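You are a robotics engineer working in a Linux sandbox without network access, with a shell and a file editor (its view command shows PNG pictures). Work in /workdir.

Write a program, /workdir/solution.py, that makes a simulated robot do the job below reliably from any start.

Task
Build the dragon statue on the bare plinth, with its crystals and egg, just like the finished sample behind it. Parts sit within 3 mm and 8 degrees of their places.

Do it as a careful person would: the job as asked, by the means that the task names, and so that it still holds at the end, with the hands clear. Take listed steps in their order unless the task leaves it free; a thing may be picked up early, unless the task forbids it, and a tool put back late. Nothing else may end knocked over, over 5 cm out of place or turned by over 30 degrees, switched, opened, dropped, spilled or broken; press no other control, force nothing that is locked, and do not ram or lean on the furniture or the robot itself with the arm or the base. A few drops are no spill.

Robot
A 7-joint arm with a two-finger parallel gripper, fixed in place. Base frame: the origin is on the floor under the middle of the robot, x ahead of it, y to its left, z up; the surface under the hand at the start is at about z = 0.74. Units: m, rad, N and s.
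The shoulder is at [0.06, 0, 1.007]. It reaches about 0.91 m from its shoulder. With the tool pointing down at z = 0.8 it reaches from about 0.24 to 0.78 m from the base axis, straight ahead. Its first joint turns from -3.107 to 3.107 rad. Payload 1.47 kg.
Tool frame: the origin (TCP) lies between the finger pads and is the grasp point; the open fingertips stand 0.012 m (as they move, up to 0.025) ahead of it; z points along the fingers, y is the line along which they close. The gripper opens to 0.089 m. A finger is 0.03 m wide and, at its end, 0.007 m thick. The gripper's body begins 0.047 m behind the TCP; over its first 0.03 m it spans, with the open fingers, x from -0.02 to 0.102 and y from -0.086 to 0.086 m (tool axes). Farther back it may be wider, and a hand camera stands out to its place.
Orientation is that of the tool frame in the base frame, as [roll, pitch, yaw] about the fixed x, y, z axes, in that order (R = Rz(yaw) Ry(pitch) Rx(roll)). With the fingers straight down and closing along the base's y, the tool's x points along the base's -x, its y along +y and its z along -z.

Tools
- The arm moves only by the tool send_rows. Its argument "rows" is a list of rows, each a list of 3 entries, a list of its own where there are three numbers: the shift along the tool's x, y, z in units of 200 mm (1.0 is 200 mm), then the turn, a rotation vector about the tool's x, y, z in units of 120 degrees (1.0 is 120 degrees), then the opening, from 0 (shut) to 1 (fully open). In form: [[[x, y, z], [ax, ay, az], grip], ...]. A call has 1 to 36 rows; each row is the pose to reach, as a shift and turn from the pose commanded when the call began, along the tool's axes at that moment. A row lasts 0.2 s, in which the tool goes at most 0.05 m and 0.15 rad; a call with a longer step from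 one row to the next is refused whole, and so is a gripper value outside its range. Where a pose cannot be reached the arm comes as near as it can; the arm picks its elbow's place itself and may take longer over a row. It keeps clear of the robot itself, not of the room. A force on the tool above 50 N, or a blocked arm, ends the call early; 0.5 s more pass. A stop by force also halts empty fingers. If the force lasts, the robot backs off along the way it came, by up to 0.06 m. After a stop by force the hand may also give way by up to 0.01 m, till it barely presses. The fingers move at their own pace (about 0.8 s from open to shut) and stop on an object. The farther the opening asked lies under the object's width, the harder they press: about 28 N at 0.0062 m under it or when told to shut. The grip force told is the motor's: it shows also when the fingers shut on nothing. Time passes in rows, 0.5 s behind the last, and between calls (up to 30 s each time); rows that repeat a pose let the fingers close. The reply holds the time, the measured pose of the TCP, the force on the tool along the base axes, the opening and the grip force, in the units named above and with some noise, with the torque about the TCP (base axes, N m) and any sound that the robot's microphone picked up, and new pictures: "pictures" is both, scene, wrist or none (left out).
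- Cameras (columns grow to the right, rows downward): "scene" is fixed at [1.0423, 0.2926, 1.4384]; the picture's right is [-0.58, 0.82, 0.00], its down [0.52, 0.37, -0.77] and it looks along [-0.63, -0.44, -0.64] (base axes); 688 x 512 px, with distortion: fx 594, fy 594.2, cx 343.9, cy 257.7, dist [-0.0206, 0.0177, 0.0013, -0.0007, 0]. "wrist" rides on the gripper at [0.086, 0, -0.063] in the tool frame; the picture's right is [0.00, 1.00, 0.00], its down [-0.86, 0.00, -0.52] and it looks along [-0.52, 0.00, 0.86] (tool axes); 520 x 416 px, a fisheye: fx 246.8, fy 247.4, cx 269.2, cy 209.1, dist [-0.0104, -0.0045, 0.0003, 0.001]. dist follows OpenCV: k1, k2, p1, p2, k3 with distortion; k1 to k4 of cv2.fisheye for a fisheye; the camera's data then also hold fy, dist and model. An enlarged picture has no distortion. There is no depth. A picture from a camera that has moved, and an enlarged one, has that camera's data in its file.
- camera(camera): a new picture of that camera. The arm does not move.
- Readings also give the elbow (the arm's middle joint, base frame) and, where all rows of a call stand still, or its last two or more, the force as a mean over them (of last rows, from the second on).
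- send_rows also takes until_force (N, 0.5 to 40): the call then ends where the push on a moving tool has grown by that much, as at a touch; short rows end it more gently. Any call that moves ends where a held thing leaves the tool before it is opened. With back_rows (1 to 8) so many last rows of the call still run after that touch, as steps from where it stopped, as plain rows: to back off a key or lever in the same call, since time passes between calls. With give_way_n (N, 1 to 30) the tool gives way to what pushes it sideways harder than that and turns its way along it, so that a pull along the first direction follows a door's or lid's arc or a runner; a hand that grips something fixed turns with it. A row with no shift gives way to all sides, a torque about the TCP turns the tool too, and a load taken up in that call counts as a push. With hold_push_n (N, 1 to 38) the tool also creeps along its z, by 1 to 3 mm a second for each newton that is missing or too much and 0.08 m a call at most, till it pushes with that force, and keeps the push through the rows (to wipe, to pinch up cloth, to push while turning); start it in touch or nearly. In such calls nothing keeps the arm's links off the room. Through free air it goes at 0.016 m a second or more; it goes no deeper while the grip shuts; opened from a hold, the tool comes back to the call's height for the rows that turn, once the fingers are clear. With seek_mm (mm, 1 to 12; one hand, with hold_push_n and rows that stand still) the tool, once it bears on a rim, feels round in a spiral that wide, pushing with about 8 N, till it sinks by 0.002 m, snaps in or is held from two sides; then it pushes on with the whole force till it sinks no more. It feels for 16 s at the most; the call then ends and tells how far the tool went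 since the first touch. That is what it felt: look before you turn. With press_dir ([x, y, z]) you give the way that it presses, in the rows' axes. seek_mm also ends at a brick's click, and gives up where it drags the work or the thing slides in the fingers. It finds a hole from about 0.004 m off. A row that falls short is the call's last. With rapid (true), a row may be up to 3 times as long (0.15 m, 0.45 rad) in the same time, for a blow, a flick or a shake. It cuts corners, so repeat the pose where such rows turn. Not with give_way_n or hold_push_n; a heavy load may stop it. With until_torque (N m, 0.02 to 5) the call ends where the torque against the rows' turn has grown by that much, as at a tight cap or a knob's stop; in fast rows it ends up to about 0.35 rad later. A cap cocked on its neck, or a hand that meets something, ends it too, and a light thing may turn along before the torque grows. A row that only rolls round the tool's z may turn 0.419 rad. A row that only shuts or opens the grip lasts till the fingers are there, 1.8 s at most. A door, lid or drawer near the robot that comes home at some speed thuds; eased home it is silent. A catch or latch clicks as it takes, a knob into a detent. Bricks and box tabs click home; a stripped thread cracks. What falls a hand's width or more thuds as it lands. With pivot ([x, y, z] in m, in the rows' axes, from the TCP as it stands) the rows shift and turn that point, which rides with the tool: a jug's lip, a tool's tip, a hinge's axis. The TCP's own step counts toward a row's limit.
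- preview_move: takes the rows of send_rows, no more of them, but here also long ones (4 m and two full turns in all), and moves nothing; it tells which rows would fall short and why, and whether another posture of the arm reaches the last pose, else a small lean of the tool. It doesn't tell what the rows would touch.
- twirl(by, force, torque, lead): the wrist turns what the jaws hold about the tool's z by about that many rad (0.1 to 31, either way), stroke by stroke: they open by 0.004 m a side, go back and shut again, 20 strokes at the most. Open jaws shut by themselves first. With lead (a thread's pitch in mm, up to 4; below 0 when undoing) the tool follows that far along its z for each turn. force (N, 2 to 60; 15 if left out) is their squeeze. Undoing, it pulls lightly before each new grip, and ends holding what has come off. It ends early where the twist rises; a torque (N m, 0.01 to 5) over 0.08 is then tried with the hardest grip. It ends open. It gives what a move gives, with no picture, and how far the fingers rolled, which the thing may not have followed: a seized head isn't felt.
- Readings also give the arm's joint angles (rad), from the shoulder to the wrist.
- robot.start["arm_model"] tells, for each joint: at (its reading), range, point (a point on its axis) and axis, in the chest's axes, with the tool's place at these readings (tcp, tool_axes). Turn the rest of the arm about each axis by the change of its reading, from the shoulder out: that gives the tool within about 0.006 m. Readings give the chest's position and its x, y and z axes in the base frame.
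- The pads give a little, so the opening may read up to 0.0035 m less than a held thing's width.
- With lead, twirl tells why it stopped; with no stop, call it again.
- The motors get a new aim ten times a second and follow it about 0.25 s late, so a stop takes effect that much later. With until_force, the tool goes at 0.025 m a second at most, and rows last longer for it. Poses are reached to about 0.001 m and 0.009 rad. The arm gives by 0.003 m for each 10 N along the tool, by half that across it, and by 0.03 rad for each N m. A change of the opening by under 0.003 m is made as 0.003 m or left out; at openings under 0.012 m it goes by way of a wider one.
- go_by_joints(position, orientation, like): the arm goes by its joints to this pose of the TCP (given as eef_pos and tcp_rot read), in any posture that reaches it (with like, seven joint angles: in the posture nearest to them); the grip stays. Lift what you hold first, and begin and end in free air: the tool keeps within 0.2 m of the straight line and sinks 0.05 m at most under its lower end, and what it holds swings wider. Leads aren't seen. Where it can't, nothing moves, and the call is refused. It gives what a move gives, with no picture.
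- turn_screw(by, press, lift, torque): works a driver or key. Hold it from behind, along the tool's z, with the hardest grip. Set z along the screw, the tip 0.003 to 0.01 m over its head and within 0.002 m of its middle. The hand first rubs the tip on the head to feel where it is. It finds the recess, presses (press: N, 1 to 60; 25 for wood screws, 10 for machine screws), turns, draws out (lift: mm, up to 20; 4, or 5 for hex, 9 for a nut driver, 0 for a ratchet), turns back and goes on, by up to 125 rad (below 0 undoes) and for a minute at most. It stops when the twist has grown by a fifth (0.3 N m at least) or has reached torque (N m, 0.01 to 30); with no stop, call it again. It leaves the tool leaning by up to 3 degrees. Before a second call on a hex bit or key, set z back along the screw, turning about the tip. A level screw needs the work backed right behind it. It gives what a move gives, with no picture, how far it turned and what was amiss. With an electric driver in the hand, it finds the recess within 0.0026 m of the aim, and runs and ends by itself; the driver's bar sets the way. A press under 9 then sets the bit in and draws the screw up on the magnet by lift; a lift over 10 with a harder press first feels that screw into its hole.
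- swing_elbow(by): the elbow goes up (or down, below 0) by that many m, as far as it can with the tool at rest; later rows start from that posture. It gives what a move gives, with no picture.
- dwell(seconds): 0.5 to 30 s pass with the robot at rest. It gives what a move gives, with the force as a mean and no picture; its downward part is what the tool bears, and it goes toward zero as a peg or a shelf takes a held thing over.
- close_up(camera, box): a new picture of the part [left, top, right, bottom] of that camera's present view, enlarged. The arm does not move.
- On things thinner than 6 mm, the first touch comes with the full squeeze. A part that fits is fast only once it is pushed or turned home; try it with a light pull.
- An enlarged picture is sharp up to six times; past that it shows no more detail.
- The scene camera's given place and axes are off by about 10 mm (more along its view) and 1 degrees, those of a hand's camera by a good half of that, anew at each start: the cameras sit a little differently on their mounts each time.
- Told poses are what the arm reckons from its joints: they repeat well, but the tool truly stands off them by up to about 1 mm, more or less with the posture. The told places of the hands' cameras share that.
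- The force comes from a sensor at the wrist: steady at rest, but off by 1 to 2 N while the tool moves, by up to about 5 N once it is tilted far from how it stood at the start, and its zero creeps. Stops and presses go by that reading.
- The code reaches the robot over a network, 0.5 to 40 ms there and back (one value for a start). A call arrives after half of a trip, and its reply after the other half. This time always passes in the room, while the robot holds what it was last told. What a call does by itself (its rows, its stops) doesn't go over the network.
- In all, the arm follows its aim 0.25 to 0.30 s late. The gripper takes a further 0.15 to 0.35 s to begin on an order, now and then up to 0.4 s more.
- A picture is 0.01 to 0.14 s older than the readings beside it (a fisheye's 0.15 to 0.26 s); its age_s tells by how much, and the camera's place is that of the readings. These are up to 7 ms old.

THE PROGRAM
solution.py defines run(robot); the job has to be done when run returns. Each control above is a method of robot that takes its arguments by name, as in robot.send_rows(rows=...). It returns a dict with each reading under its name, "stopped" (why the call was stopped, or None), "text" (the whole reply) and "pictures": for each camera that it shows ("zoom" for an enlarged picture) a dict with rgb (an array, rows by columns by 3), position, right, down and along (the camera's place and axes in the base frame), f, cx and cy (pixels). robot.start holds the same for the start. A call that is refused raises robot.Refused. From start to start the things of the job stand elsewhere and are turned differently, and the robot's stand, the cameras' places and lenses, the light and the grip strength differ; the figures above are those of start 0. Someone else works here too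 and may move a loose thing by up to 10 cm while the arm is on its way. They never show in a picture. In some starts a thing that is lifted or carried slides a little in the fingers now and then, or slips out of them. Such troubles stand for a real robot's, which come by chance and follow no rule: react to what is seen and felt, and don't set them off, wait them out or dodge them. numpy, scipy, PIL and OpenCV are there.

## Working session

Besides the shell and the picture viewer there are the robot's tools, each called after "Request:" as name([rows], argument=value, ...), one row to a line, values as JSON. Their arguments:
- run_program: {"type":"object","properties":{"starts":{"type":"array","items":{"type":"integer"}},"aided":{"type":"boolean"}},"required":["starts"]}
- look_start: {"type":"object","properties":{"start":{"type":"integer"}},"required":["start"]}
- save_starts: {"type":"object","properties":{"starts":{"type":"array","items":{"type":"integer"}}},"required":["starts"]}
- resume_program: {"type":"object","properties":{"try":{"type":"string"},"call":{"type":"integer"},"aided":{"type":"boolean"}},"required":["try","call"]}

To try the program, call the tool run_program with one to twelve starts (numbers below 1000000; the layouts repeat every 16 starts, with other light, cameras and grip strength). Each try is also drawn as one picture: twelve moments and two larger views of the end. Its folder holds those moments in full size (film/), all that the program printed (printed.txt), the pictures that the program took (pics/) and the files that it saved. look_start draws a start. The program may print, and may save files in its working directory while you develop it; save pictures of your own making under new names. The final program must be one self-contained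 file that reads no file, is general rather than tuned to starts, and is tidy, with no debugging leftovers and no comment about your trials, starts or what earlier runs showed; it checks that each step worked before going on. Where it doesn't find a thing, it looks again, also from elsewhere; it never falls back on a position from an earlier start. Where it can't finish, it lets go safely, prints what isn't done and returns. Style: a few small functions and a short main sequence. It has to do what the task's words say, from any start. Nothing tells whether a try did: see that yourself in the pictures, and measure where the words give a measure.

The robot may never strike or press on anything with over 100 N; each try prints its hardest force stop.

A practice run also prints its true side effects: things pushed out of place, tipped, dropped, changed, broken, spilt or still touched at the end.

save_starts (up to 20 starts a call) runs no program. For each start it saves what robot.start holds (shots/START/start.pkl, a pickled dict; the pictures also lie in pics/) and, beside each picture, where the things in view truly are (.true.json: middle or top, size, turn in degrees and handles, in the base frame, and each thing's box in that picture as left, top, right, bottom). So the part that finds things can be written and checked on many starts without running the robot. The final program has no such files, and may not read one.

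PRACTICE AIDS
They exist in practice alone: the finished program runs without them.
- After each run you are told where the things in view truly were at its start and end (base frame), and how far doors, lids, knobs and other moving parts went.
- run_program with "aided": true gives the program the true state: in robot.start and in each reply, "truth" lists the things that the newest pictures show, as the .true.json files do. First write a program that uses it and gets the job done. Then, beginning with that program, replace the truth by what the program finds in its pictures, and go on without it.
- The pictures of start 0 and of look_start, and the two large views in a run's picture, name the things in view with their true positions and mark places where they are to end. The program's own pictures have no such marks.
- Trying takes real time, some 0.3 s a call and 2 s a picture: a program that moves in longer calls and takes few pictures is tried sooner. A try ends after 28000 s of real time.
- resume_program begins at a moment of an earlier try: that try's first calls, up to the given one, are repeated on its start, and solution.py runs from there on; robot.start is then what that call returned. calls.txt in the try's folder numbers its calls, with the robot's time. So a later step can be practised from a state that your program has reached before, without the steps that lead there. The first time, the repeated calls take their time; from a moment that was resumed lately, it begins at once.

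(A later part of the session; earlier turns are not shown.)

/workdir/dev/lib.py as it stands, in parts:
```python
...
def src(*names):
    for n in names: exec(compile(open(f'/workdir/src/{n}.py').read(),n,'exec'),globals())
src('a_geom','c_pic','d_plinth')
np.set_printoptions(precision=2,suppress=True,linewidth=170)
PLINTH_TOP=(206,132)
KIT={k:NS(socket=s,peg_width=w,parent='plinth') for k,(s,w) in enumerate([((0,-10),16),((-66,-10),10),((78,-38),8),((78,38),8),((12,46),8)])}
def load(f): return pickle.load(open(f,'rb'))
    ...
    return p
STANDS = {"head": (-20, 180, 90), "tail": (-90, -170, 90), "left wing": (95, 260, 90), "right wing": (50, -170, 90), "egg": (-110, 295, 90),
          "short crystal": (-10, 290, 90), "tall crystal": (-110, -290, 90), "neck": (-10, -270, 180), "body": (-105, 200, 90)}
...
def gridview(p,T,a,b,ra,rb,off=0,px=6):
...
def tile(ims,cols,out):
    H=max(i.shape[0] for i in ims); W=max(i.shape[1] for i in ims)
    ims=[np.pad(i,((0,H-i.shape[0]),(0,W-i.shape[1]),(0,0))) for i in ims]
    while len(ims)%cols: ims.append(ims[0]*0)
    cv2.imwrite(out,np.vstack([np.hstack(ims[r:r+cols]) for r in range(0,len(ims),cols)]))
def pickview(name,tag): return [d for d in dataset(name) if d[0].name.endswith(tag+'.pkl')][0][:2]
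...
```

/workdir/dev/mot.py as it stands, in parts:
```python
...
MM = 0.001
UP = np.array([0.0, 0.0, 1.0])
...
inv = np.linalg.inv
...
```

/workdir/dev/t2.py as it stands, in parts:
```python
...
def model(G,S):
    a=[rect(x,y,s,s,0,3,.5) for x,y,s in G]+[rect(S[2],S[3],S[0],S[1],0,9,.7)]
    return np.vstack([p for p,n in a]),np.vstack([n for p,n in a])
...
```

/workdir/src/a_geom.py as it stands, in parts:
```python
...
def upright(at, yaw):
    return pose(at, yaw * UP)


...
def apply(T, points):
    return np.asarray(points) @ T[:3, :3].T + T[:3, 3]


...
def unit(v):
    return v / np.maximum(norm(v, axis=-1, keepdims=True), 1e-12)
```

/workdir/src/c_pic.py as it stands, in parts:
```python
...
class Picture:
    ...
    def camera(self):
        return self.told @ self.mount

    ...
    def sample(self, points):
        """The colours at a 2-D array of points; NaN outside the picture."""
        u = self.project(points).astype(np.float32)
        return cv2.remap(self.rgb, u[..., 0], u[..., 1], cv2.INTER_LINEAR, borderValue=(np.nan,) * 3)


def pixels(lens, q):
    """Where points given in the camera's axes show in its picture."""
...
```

View /workdir/start0/pics/000_scene.png

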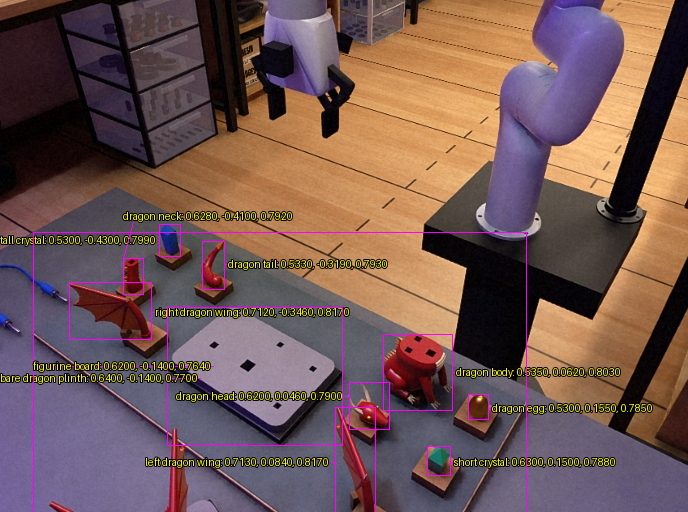

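View /workdir/start0/pics/000_wrist.png

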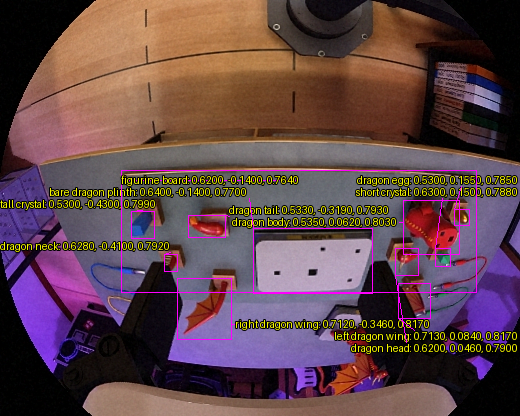

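```bash
cd /workdir; ls v | head -80; ls runs/005_start4 runs/012_start12 runs/011_start12; cat dev/t12.py dev/mont.py; cat shots/0/pics/*scene*.true.json | head -80
```

```text
a.png
b.png
c.png
scenes0.png
scenes1.png
wrists.png
runs/005_start4:
body_0.pkl
body_1.pkl
body_2.pkl
body_3.pkl
body_4.pkl
body_5.pkl
body_6.pkl
body_7.pkl
body_8.pkl
calls.txt
egg_0.pkl
egg_1.pkl
egg_2.pkl
egg_3.pkl
egg_4.pkl
egg_5.pkl
egg_6.pkl
egg_7.pkl
egg_8.pkl
film
film.png
head_0.pkl
head_1.pkl
head_2.pkl
head_3.pkl
head_4.pkl
head_5.pkl
head_6.pkl
head_7.pkl
head_8.pkl
leftwing_0.pkl
leftwing_1.pkl
leftwing_2.pkl
leftwing_3.pkl
leftwing_4.pkl
leftwing_5.pkl
leftwing_6.pkl
leftwing_7.pkl
leftwing_8.pkl
neck_0.pkl
neck_1.pkl
neck_2.pkl
neck_3.pkl
neck_4.pkl
neck_5.pkl
neck_6.pkl
neck_7.pkl
neck_8.pkl
pics
pl_00.pkl
pl_01.pkl
pl_02.pkl
pl_03.pkl
pl_04.pkl
pl_05.pkl
pl_06.pkl
pl_07.pkl
pl_08.pkl
pl_09.pkl
pl_10.pkl
plw_00.pkl
plw_03.pkl
plw_08.pkl
printed.txt
rightwing_0.pkl
rightwing_1.pkl
rightwing_2.pkl
rightwing_3.pkl
rightwing_4.pkl
rightwing_5.pkl
rightwing_6.pkl
rightwing_7.pkl
rightwing_8.pkl
shortcrystal_0.pkl
shortcrystal_1.pkl
shortcrystal_2.pkl
shortcrystal_3.pkl
shortcrystal_4.pkl
shortcrystal_5.pkl
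shortcrystal_6.pkl
shortcrystal_7.pkl
shortcrystal_8.pkl
solution.py
tail_0.pkl
tail_1.pkl
tail_2.pkl
tail_3.pkl
tail_4.pkl
tail_5.pkl
tail_6.pkl
tail_7.pkl
tail_8.pkl
tallcrystal_0.pkl
tallcrystal_1.pkl
tallcrystal_2.pkl
tallcrystal_3.pkl
tallcrystal_4.pkl
tallcrystal_5.pkl
tallcrystal_6.pkl
tallcrystal_7.pkl
tallcrystal_8.pkl
w0.pkl

runs/011_start12:
body_hover.pkl
body_lift.pkl
body_shut.pkl
calls.txt
egg_hover.pkl
egg_lift.pkl
egg_shut.pkl
film
film.png
head_hover.pkl
head_lift.pkl
head_shut.pkl
leftwing_hover.pkl
leftwing_lift.pkl
leftwing_shut.pkl
log.txt
neck_hover.pkl
neck_lift.pkl
neck_shut.pkl
pics
printed.txt
rightwing_hover.pkl
rightwing_lift.pkl
rightwing_shut.pkl
shortcrystal_hover.pkl
shortcrystal_lift.pkl
shortcrystal_shut.pkl
solution.py
tail_hover.pkl
tail_lift.pkl
tail_shut.pkl
tallcrystal_hover.pkl
tallcrystal_lift.pkl
tallcrystal_shut.pkl

runs/012_start12:
P.pkl
body_s0.pkl
body_s1.pkl
body_s2.pkl
body_s3.pkl
body_s4.pkl
calls.txt
egg_s0.pkl
egg_s1.pkl
egg_s2.pkl
egg_s3.pkl
egg_s4.pkl
film
film.png
head_g0.pkl
head_g1.pkl
head_g2.pkl
head_g3.pkl
head_g4.pkl
head_s0.pkl
head_s1.pkl
head_s2.pkl
head_s3.pkl
head_s4.pkl
leftwing_s0.pkl
leftwing_s1.pkl
leftwing_s2.pkl
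leftwing_s3.pkl
leftwing_s4.pkl
log.txt
neck_g0.pkl
neck_g1.pkl
neck_g2.pkl
neck_g3.pkl
neck_g4.pkl
neck_s0.pkl
neck_s1.pkl
neck_s2.pkl
neck_s3.pkl
pics
plinth_0.pkl
plinth_1.pkl
plinth_2.pkl
plinth_3.pkl
plinth_4.pkl
plinth_5.pkl
plinth_6.pkl
printed.txt
rightwing_s0.pkl
rightwing_s1.pkl
rightwing_s2.pkl
rightwing_s3.pkl
shortcrystal_g0.pkl
shortcrystal_g1.pkl
shortcrystal_g2.pkl
shortcrystal_g3.pkl
shortcrystal_g4.pkl
solution.py
tail_g0.pkl
tail_g1.pkl
tail_g2.pkl
tail_g3.pkl
tail_g4.pkl
tail_s0.pkl
tail_s1.pkl
tail_s2.pkl
tail_s3.pkl
tail_s4.pkl
tallcrystal_s0.pkl
tallcrystal_s1.pkl
tallcrystal_s2.pkl
tallcrystal_s3.pkl
tallcrystal_s4.pkl
from lib import *
ims=[gridview(*pickview('body','body_s2'),X,Z,(-55,55),(-8,82)),gridview(*pickview('body','body_s2'),X,Z,(-55,55),(-8,82),off=-30),gridview(*pickview('body','start5/body'),Y,Z,(-55,55),(-8,82),off=32),
gridview(*pickview('body','body_4'),X,Y,(-55,55),(-45,45),off=74),gridview(*pickview('body','body_2'),X,Y,(-55,55),(-45,45),off=25),gridview(*pickview('body','body_s0'),X,Z,(-55,55),(-8,82))]
tile(ims,3,'v/a.png')
import cv2,numpy as np,pickle,glob,sys
out=sys.argv[1]; cols=int(sys.argv[2]); W=int(sys.argv[3])
ims=[]
for f in sys.argv[4:]:
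    im=pickle.load(open(f,'rb'))['rgb'][:,:,::-1] if f.endswith('.pkl') else cv2.imread(f)
    if not ims: H=int(round(W*im.shape[0]/im.shape[1]))
    s=min(W/im.shape[1],H/im.shape[0]); im=cv2.resize(im,None,fx=s,fy=s,interpolation=cv2.INTER_AREA if s<1 else cv2.INTER_CUBIC)[:H,:W]
    c=np.zeros((H,W,3),np.uint8); c[:im.shape[0],:im.shape[1]]=im
    cv2.putText(c,'/'.join(f.split('/')[-3:]).replace('runs/','').replace('/pics','').rsplit('.',1)[0][-40:],(3,13),0,0.45,(0,255,255),1)
    ims.append(c)
while len(ims)%cols: ims.append(ims[0]*0)
cv2.imwrite(out,np.vstack([np.hstack(ims[r:r+cols]) for r in range(0,len(ims),cols)]))
{"time_s": 0.0, "things": [{"name": "dragon body", "centre": [0.535, 0.062, 0.803], "size": [0.09, 0.078, 0.089], "yaw": -90.0, "tilt": 0, "foot_top_z": [0.759, 0.848], "box": [383, 334, 452, 410]}, {"name": "dragon tail", "centre": [0.533, -0.319, 0.793], "size": [0.058, 0.06, 0.069], "yaw": -90.0, "tilt": 0, "foot_top_z": [0.759, 0.828], "box": [202, 241, 224, 289]}, {"name": "tall crystal", "centre": [0.53, -0.43, 0.799], "size": [0.019, 0.019, 0.074], "yaw": -90.0, "tilt": 0, "foot_top_z": [0.762, 0.836], "box": [159, 224, 180, 256]}, {"name": "short crystal", "centre": [0.63, 0.15, 0.788], "size": [0.019, 0.019, 0.052], "yaw": -90.0, "tilt": 0, "foot_top_z": [0.762, 0.814], "box": [427, 446, 450, 475]}, {"name": "dragon egg", "centre": [0.53, 0.155, 0.785], "size": [0.026, 0.026, 0.046], "yaw": -90.0, "tilt": 0, "foot_top_z": [0.762, 0.807], "box": [468, 394, 488, 419]}, {"name": "right dragon wing", "centre": [0.712, -0.346, 0.817], "size": [0.089, 0.06, 0.113], "yaw": -90.0, "tilt": 0, "foot_top_z": [0.761, 0.874], "box": [69, 282, 151, 339]}, {"name": "left dragon wing", "centre": [0.713, 0.084, 0.817], "size": [0.089, 0.06, 0.113], "yaw":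 -90.0, "tilt": 0, "foot_top_z": [0.761, 0.874], "box": [335, 407, 375, 518]}, {"name": "dragon neck", "centre": [0.628, -0.41, 0.792], "size": [0.03, 0.024, 0.063], "yaw": 0.0, "tilt": 0, "foot_top_z": [0.761, 0.824], "box": [123, 258, 143, 294]}, {"name": "dragon head", "centre": [0.62, 0.046, 0.79], "size": [0.053, 0.03, 0.057], "yaw": -90.0, "tilt": 0, "foot_top_z": [0.762, 0.819], "box": [349, 382, 389, 429]}, {"name": "bare dragon plinth", "centre": [0.64, -0.14, 0.77], "size": [0.214, 0.14, 0.028], "yaw": -90.0, "tilt": 0, "foot_top_z": [0.756, 0.784], "box": [167, 307, 342, 445]}, {"name": "figurine board", "centre": [0.62, -0.14, 0.764], "size": [0.68, 0.32, 0.048], "yaw": -90.0, "tilt": 0, "foot_top_z": [0.74, 0.788], "box": [33, 232, 526, 517]}]}
```

```bash
cd /workdir; python3 dev/mont.py v/a.png 5 300 runs/012_start12/{body_s0,body_s1,body_s2,body_s4,tail_s0,tail_s2,tail_g3,neck_s0,neck_s2,neck_g2,head_s0,head_s2,head_g2,head_g4,egg_s2,tallcrystal_s1,shortcrystal_g1,rightwing_s0,rightwing_s3,leftwing_s4}.pkl; python3 - <<'E'
import json
t=json.load(open('/workdir/shots/0/pics/000_scene.true.json'))
E
```

```text
(no output)
```

View /workdir/v/a.png

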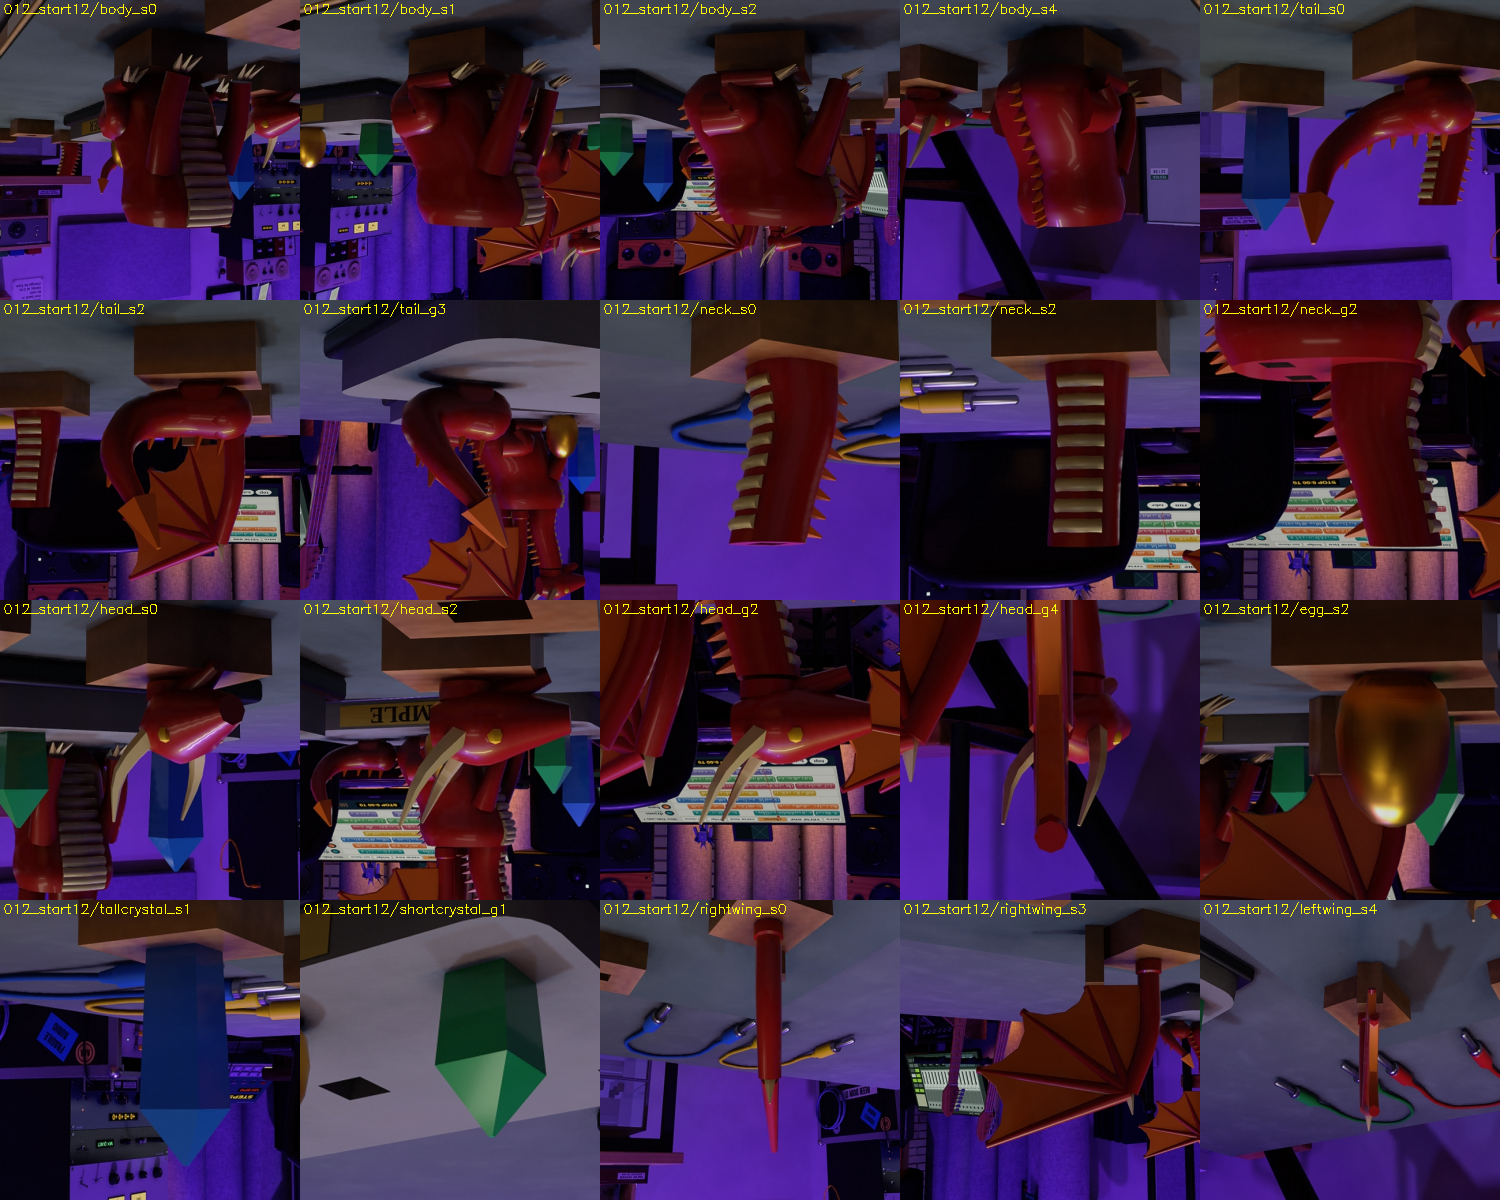

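```bash
cd /workdir; cat > dev/t13.py <<'E'
from lib import *
W=np.array([np.cos(148*DEG),-np.sin(148*DEG),0])
ims=[gridview(*pickview('head','head_s2'),X,Z,(-35,45),(-8,55),px=6),gridview(*pickview('head','head_4'),X,Y,(-35,45),(-30,30),off=15,px=6),
gridview(*pickview('neck','neck_g2'),X,Z,(-35,45),(-8,55),px=6),
gridview(*pickview('tail','tail_s2'),X,Z,(-50,30),(-8,58),px=6),gridview(*pickview('tail','tail_4'),X,Y,(-50,30),(-15,55),off=15,px=6),gridview(*pickview('tail','start12/tail_s0'),Y,Z,(-20,60),(-8,58),off=-20,px=6),
gridview(*pickview('right wing','rightwing_s3'),W,Z,(-15,105),(-8,105),px=4),gridview(*pickview('egg','egg_s2'),X,Z,(-20,20),(-8,42),px=9),gridview(*pickview('tall crystal','crystal_s2'),X,Z,(-20,20),(-8,66),px=6)]
tile(ims,3,'v/a.png')
E
python3 dev/t13.py
```

```text
(no output)
```

View /workdir/v/a.png

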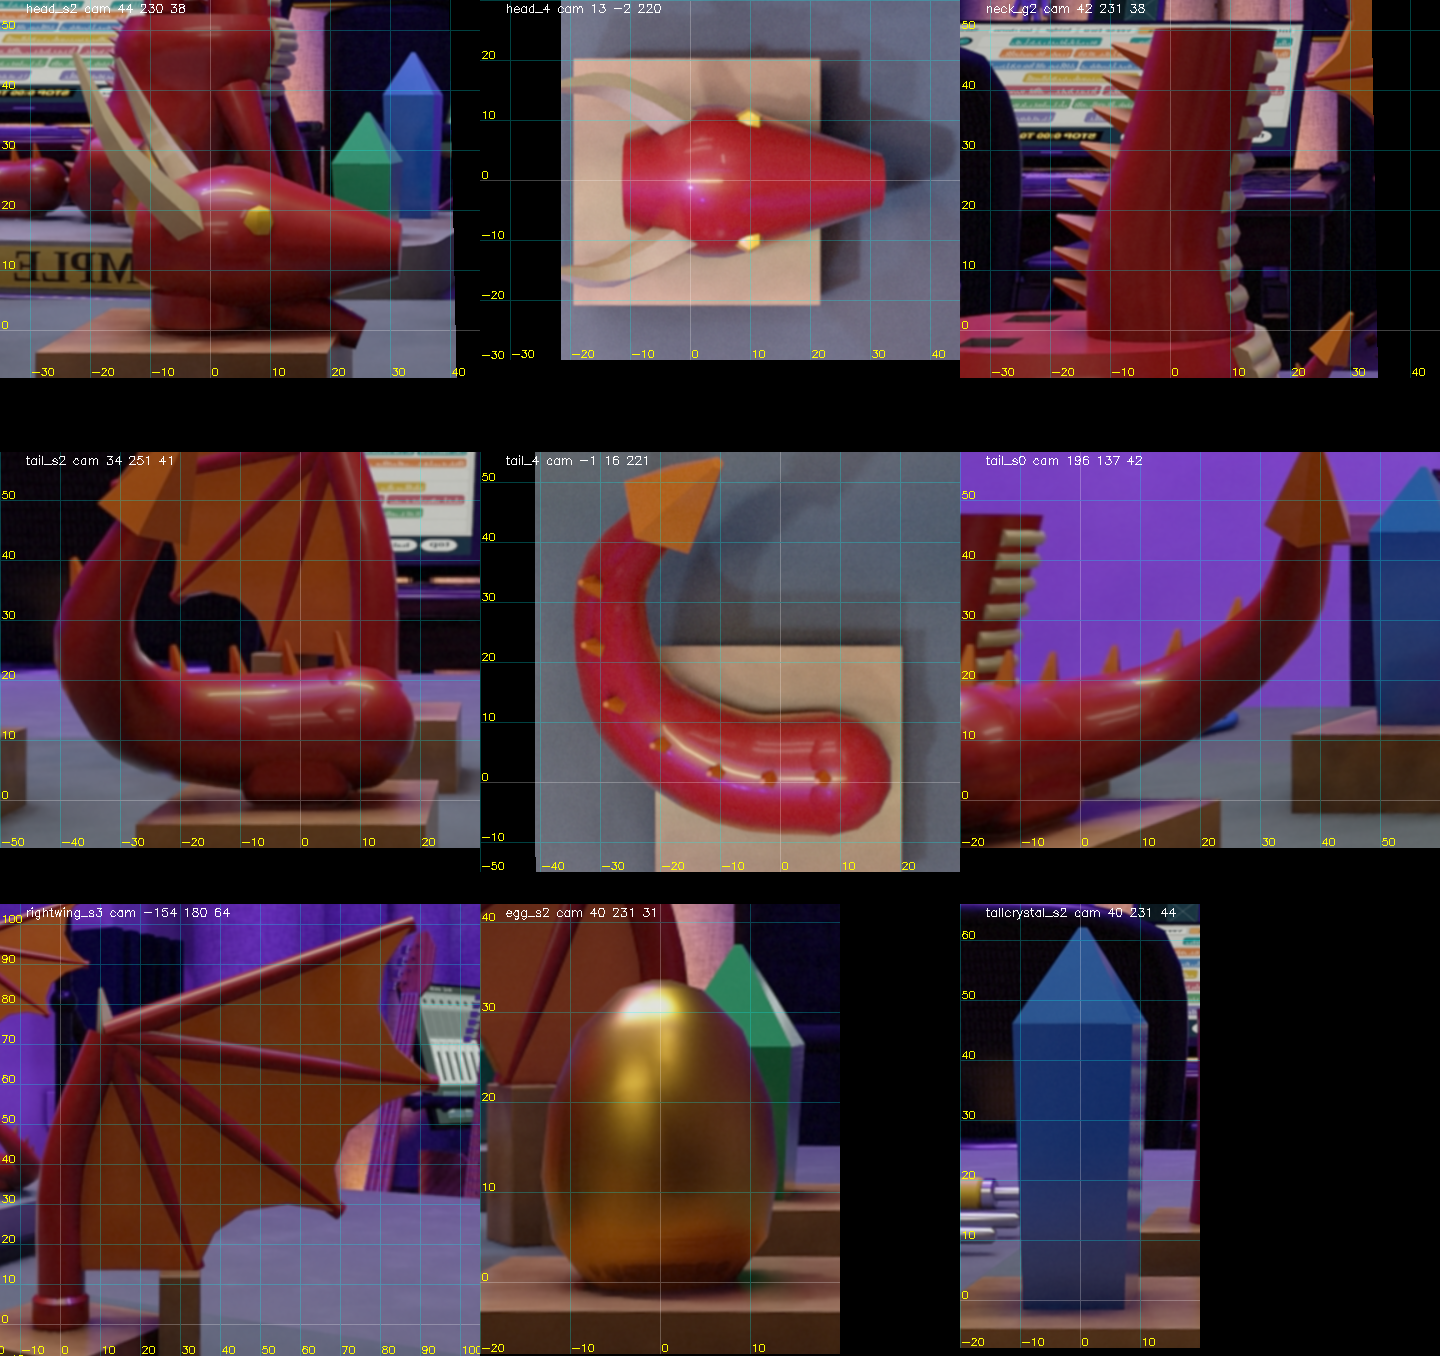

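```bash
cd /workdir; cat > src/b_kit.py <<'E'
# ---------------------------------------------------------------- the kit (mm; x to the dragon's front, origin at the peg's root)

PLINTH_TOP = (206, 132)
PLINTH_SIZE = (214, 140, 28)
STAND_SIZE = (44, 44, 18)
WING_SWEEP = 148 * DEG
GLOBE = np.array([[np.cos(a) * np.cos(b), np.sin(a) * np.cos(b), np.sin(b)]
                  for a in np.arange(0, 360, 15) * DEG for b in np.arange(-90, 91, 15) * DEG]).round(6)


def hull(*nodes, roundness=1):
    """One convex piece around nodes (x, y, z, radius or three radii); roundness 0 makes the nodes boxes."""
    return [np.vstack([[x, y, z] + np.sign(GLOBE) * abs(GLOBE) ** roundness * r for x, y, z, r in nodes]) * MM]


def loft(*nodes, roundness=1):
    return [hull(*ends, roundness=roundness)[0] for ends in zip(nodes, nodes[1:])]


def lathe(*rings, roundness=1):
    return hull(*[(0, 0, z, (r, r, 0)) for z, r in rings], roundness=roundness)


def paired(pieces):
    return pieces + [piece * [1, -1, 1] for piece in pieces]


def tail_shape():
    skin = lathe((0, 9.0), (5, 9.0)) + loft(
        (8.0, 0.1, 11.5, 10.0), (-8.0, 1.0, 11.0, 9.5), (-19.0, 6.0, 12.5, 8.7), (-26.0, 14.0, 16.0, 7.7),
        (-29.0, 23.0, 22.0, 6.5), (-27.5, 32.0, 31.0, 5.0), (-22.0, 39.0, 42.0, 3.5))
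    return skin, hull((-21, 41, 46, 6), (-12, 47, 55, 1))


def body_shape():
    trunk = loft((-10.0, 0, 3, (25.0, 20.0, 0)), (-12.0, 0, 15, (32.0, 24.0, 0)), (-8.0, 0, 30, (31.0, 24.0, 0)), (-3.0, 0, 40, (30.0, 24.0, 0)),
                 (1.5, 0, 50, (29.5, 24.0, 0)), (4.0, 0, 62, (31.0, 24.0, 0)), (7.0, 0, 74, (28.0, 21.7, 0)), roundness=0.8)
    legs = (loft((24.0, 17.0, 46.0, 8.0), (31.0, 17.0, 26.0, 6.5), (37.0, 17.0, 7.0, 5.0))
            + loft((-25.0, 22.0, 23.0, 9.0), (-5.0, 24.0, 21.0, 7.0), (-14.0, 25.0, 8.0, 4.0), (5.0, 26.0, 6.0, 3.7)))
    belly = loft((20, 0, 10, (3, 11, 2)), (28, 0, 40, (3, 11, 2)), (35, 0, 60, (3, 11, 2)), (34, 0, 72, (3, 11, 2)), roundness=0.3)
    spines = loft((-45, 0, 14, (4, 2, 2)), (-30, 0, 50, (4, 2, 2)), (-23, 0, 72, (4, 2, 2)))
    claws = hull((44, 17, 3, (5, 5, 3))) + hull((14, 26, 4, (6, 5, 3)))
    return trunk + paired(legs), belly + spines + paired(claws)


def neck_shape():
    skin = loft((0.1, 0, 0, (12.0, 12.0, 0)), (-1.0, 0, 12, (11.7, 11.7, 0)), (1.0, 0, 25, (11.0, 11.0, 0)),
                (4.5, 0, 38, (10.5, 10.5, 0)), (8.0, 0, 50, (10.0, 10.0, 0)))
    plates = loft((11, 0, 5, (2, 7, 2)), (11, 0, 22, (2, 7, 2)), (16, 0, 45, (2, 7, 2)), roundness=0.3)
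    return skin, plates + loft((-14, 0, 7, (4, 2, 2)), (-13, 0, 22, (4, 2, 2)), (-5, 0, 46, (4, 2, 2)))


def head_shape():
    skull = hull((-11.5, 0, 14.0, (0, 8.0, 8.0)), (-4, 0, 16.0, (0, 11.0, 10.0)), (4, 0, 17.0, (0, 12.3, 10.5)), (12, 0, 15.5, (0, 10.5, 9.0)),
                 (32.0, 0, 13.0, (0, 4.5, 4.5)))
    horns = loft((-3, 8, 19, 3.5), (-12, 14, 28, 3), (-19, 16, 37, 2), (-23, 15, 45, 1))
    return skull + lathe((0, 8.5), (6, 8.5)) + hull((8.0, 0, 7.0, 4.0), (22.5, 0, 1.0, 3.0)), paired(horns + hull((9, 10, 19, 3)))


def wing_shape(side):
    elbow = (12.0, 0, 72.0)
    tips = [(88.0, 0, 100.0), (94.0, 0, 60.0), (70.0, 0, 26.0), (35.0, 0, 13.0)]
    rim = [tips[0], (81.0, 0, 85.0), (84.0, 0, 72.0), tips[1], (76.0, 0, 54.0), (69.0, 0, 42.0), tips[2], (52.0, 0, 28.0), (40.0, 0, 23.0), tips[3], (3, 0, 13.0)]
    arm = lathe((0, 7.0), (7.0, 7.0)) + loft((0, 0, 7, 6.0), (1.0, 0, 30, 5.8), (5.0, 0, 52, 5.5), (10.0, 0, 69.0, 5.0))
    ribs = [hull((*elbow, 3.5), (*tip, 1.5))[0] for tip in tips]
    web = [hull(*[(*corner, (0, 2.0, 0)) for corner in (elbow, *edge)])[0] for edge in zip(rim, rim[1:])]
    claw = hull((11, 0, 75, 2), (10, 0, 84, 0.5))
    return [[apply(upright((0, 0, 0), side * WING_SWEEP), piece) for piece in group] for group in (arm + ribs + web, claw)]


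def egg_shape():
    return lathe((0, 8.0), (4, 11.3), (9, 12.6), (15, 13.0), (21, 11.8), (26, 9.5), (31, 5.5), (33.5, 1.5)), []


def crystal_shape(height):
    return lathe((0, 8.3), (height - 16.0, 9.5), (height, 0), roundness=0), []


@dataclass
class Part:
    """A part: where it plugs in, its peg, where the pads hold it, and its shape (skin in its own colour, and trim)."""
    name: str
    colour: str
    parent: str
    socket: tuple
    peg_width: float
    peg_length: float
    grip: tuple
    shape: tuple
    grip_yaw: float = 0
    symmetry: int = 1

    def __post_init__(self):
        half = self.peg_width / 2
        peg = lathe((0, half), (2.5 - self.peg_length, half), (-self.peg_length, half - 1.5), roundness=0)
        self.skin, self.trim = ([reduce(piece) for piece in group] for group in (self.shape[0] + peg, self.shape[1]))
        self.corners = np.vstack(self.skin + self.trim)
        self.middle = (self.corners.min(0) + self.corners.max(0)) / 2
        self.radius = norm(self.corners - self.middle, axis=1).max()


def reduce(piece):
    return piece[ConvexHull(piece).vertices]


KIT = {part.name: part for part in [
    Part("tail", "red", "plinth", (-66, -10, 0), 10, 14.5, (13, 0, 21.5), tail_shape()),
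    Part("egg", "gold", "plinth", (12, 46, 0), 8, 12, (0, 0, 22), egg_shape(), symmetry=4),
    Part("short crystal", "green", "plinth", (78, 38, 0), 8, 12, (0, 0, 23), crystal_shape(40), symmetry=4),
    Part("tall crystal", "blue", "plinth", (78, -38, 0), 8, 12, (0, 0, 32), crystal_shape(62), symmetry=4),
    Part("body", "red", "plinth", (0, -10, 0), 16, 15, (6, 0, 60), body_shape()),
    Part("neck", "red", "body", (21, 0, 74), 10, 13, (4, 0, 32), neck_shape()),
    Part("right wing", "red", "body", (-5, -12, 74), 8, 13, (-11, -7, 54), wing_shape(-1), -WING_SWEEP),
    Part("left wing", "red", "body", (-5, 12, 74), 8, 13, (-11, 7, 54), wing_shape(1), WING_SWEEP),
    Part("head", "red", "neck", (8, 0, 50), 8, 12, (9, 0, 22.5), head_shape())]}


E
cat > dev/model.py <<'E'
"""draw / refine the kit's shapes:  model.py draw NAME [tags] | fit NAME"""
from lib import *
import re
def shape_source(fn):
    s=open('/workdir/src/b_kit.py').read(); m=re.search(r'def %s\(.*?\n\n\n'%fn,s,re.S); return s,m
FN={'tail':'tail_shape()','egg':'egg_shape()','short crystal':'crystal_shape(40)','tall crystal':'crystal_shape(62)','body':'body_shape()','neck':'neck_shape()','right wing':'wing_shape(-1)','left wing':'wing_shape(1)','head':'head_shape()'}
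def view_of(p,c,rad,N=500):
    eye=p.camera[:3,3]; z=unit(c-eye); x=unit(np.cross(z,UP+[.01,0,0])); V=np.eye(4); V[:3]=np.c_[x,np.cross(z,x),z,eye]
    f=N/2*norm(c-eye)/rad; return V,dict(f=f,cx=N/2,cy=N/2)
def vimage(p,V,lens,N=500):
    u=(np.stack(np.meshgrid(np.arange(N),np.arange(N)),-1)-N/2)/lens['f']
    im=np.nan_to_num(p.sample(apply(V,np.dstack([u,np.ones((N,N))]))))
    return (255*(im/255)**.7).astype(np.uint8)[...,::-1].copy()
def draw(name,p,T,N=500,k=1.05):
    part=KIT[name]; V,lens=view_of(p,apply(T,part.middle),part.radius*k,N); im=vimage(p,V,lens,N)
    for grp,col in((part.skin,(0,255,0)),(part.trim,(255,255,0))):
        m=np.zeros((N,N),np.uint8)
        for q in grp: cv2.fillConvexPoly(m,cv2.convexHull((pixels(lens,apply(inv(V)@T,q))*16).astype(np.int32)),1,shift=4)
        im[(m-cv2.erode(m,np.ones((2,2))))>0]=col
    cv2.putText(im,'/'.join(p.name.split('/')[-2:])[:-4],(3,12),0,.4,(255,255,255),1)
    return im
if __name__=='__main__' and sys.argv[1]=='draw':
    ims=[]
    for a in sys.argv[2:]:
        name,tags=a.split(':')
        for t in tags.split(','): ims.append(draw(name,*pickview(name,t),N=400))
    tile(ims,4,'v/a.png')
E
python3 - <<'E'
s=open('/workdir/dev/lib.py').read()
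s=s.replace("src('a_geom','c_pic','d_plinth')","src(*[os.path.basename(f)[:-3] for f in sorted(glob.glob('/workdir/src/*.py'))])")
s=s.replace("PLINTH_TOP=(206,132)\n","")
s='\n'.join(l for l in s.split('\n') if not l.startswith('KIT={'))
open('/workdir/dev/lib.py','w').write(s)
E
time python3 dev/model.py draw body:body_s0,body_s2,body_s4,body_4,body_2,body_7 tail:tail_s2,tail_4 head:head_s2,head_4 neck:neck_s0 "right wing:rightwing_s3"
```

```text
real	0m1.296s
user	0m1.149s
sys	0m0.286s
```

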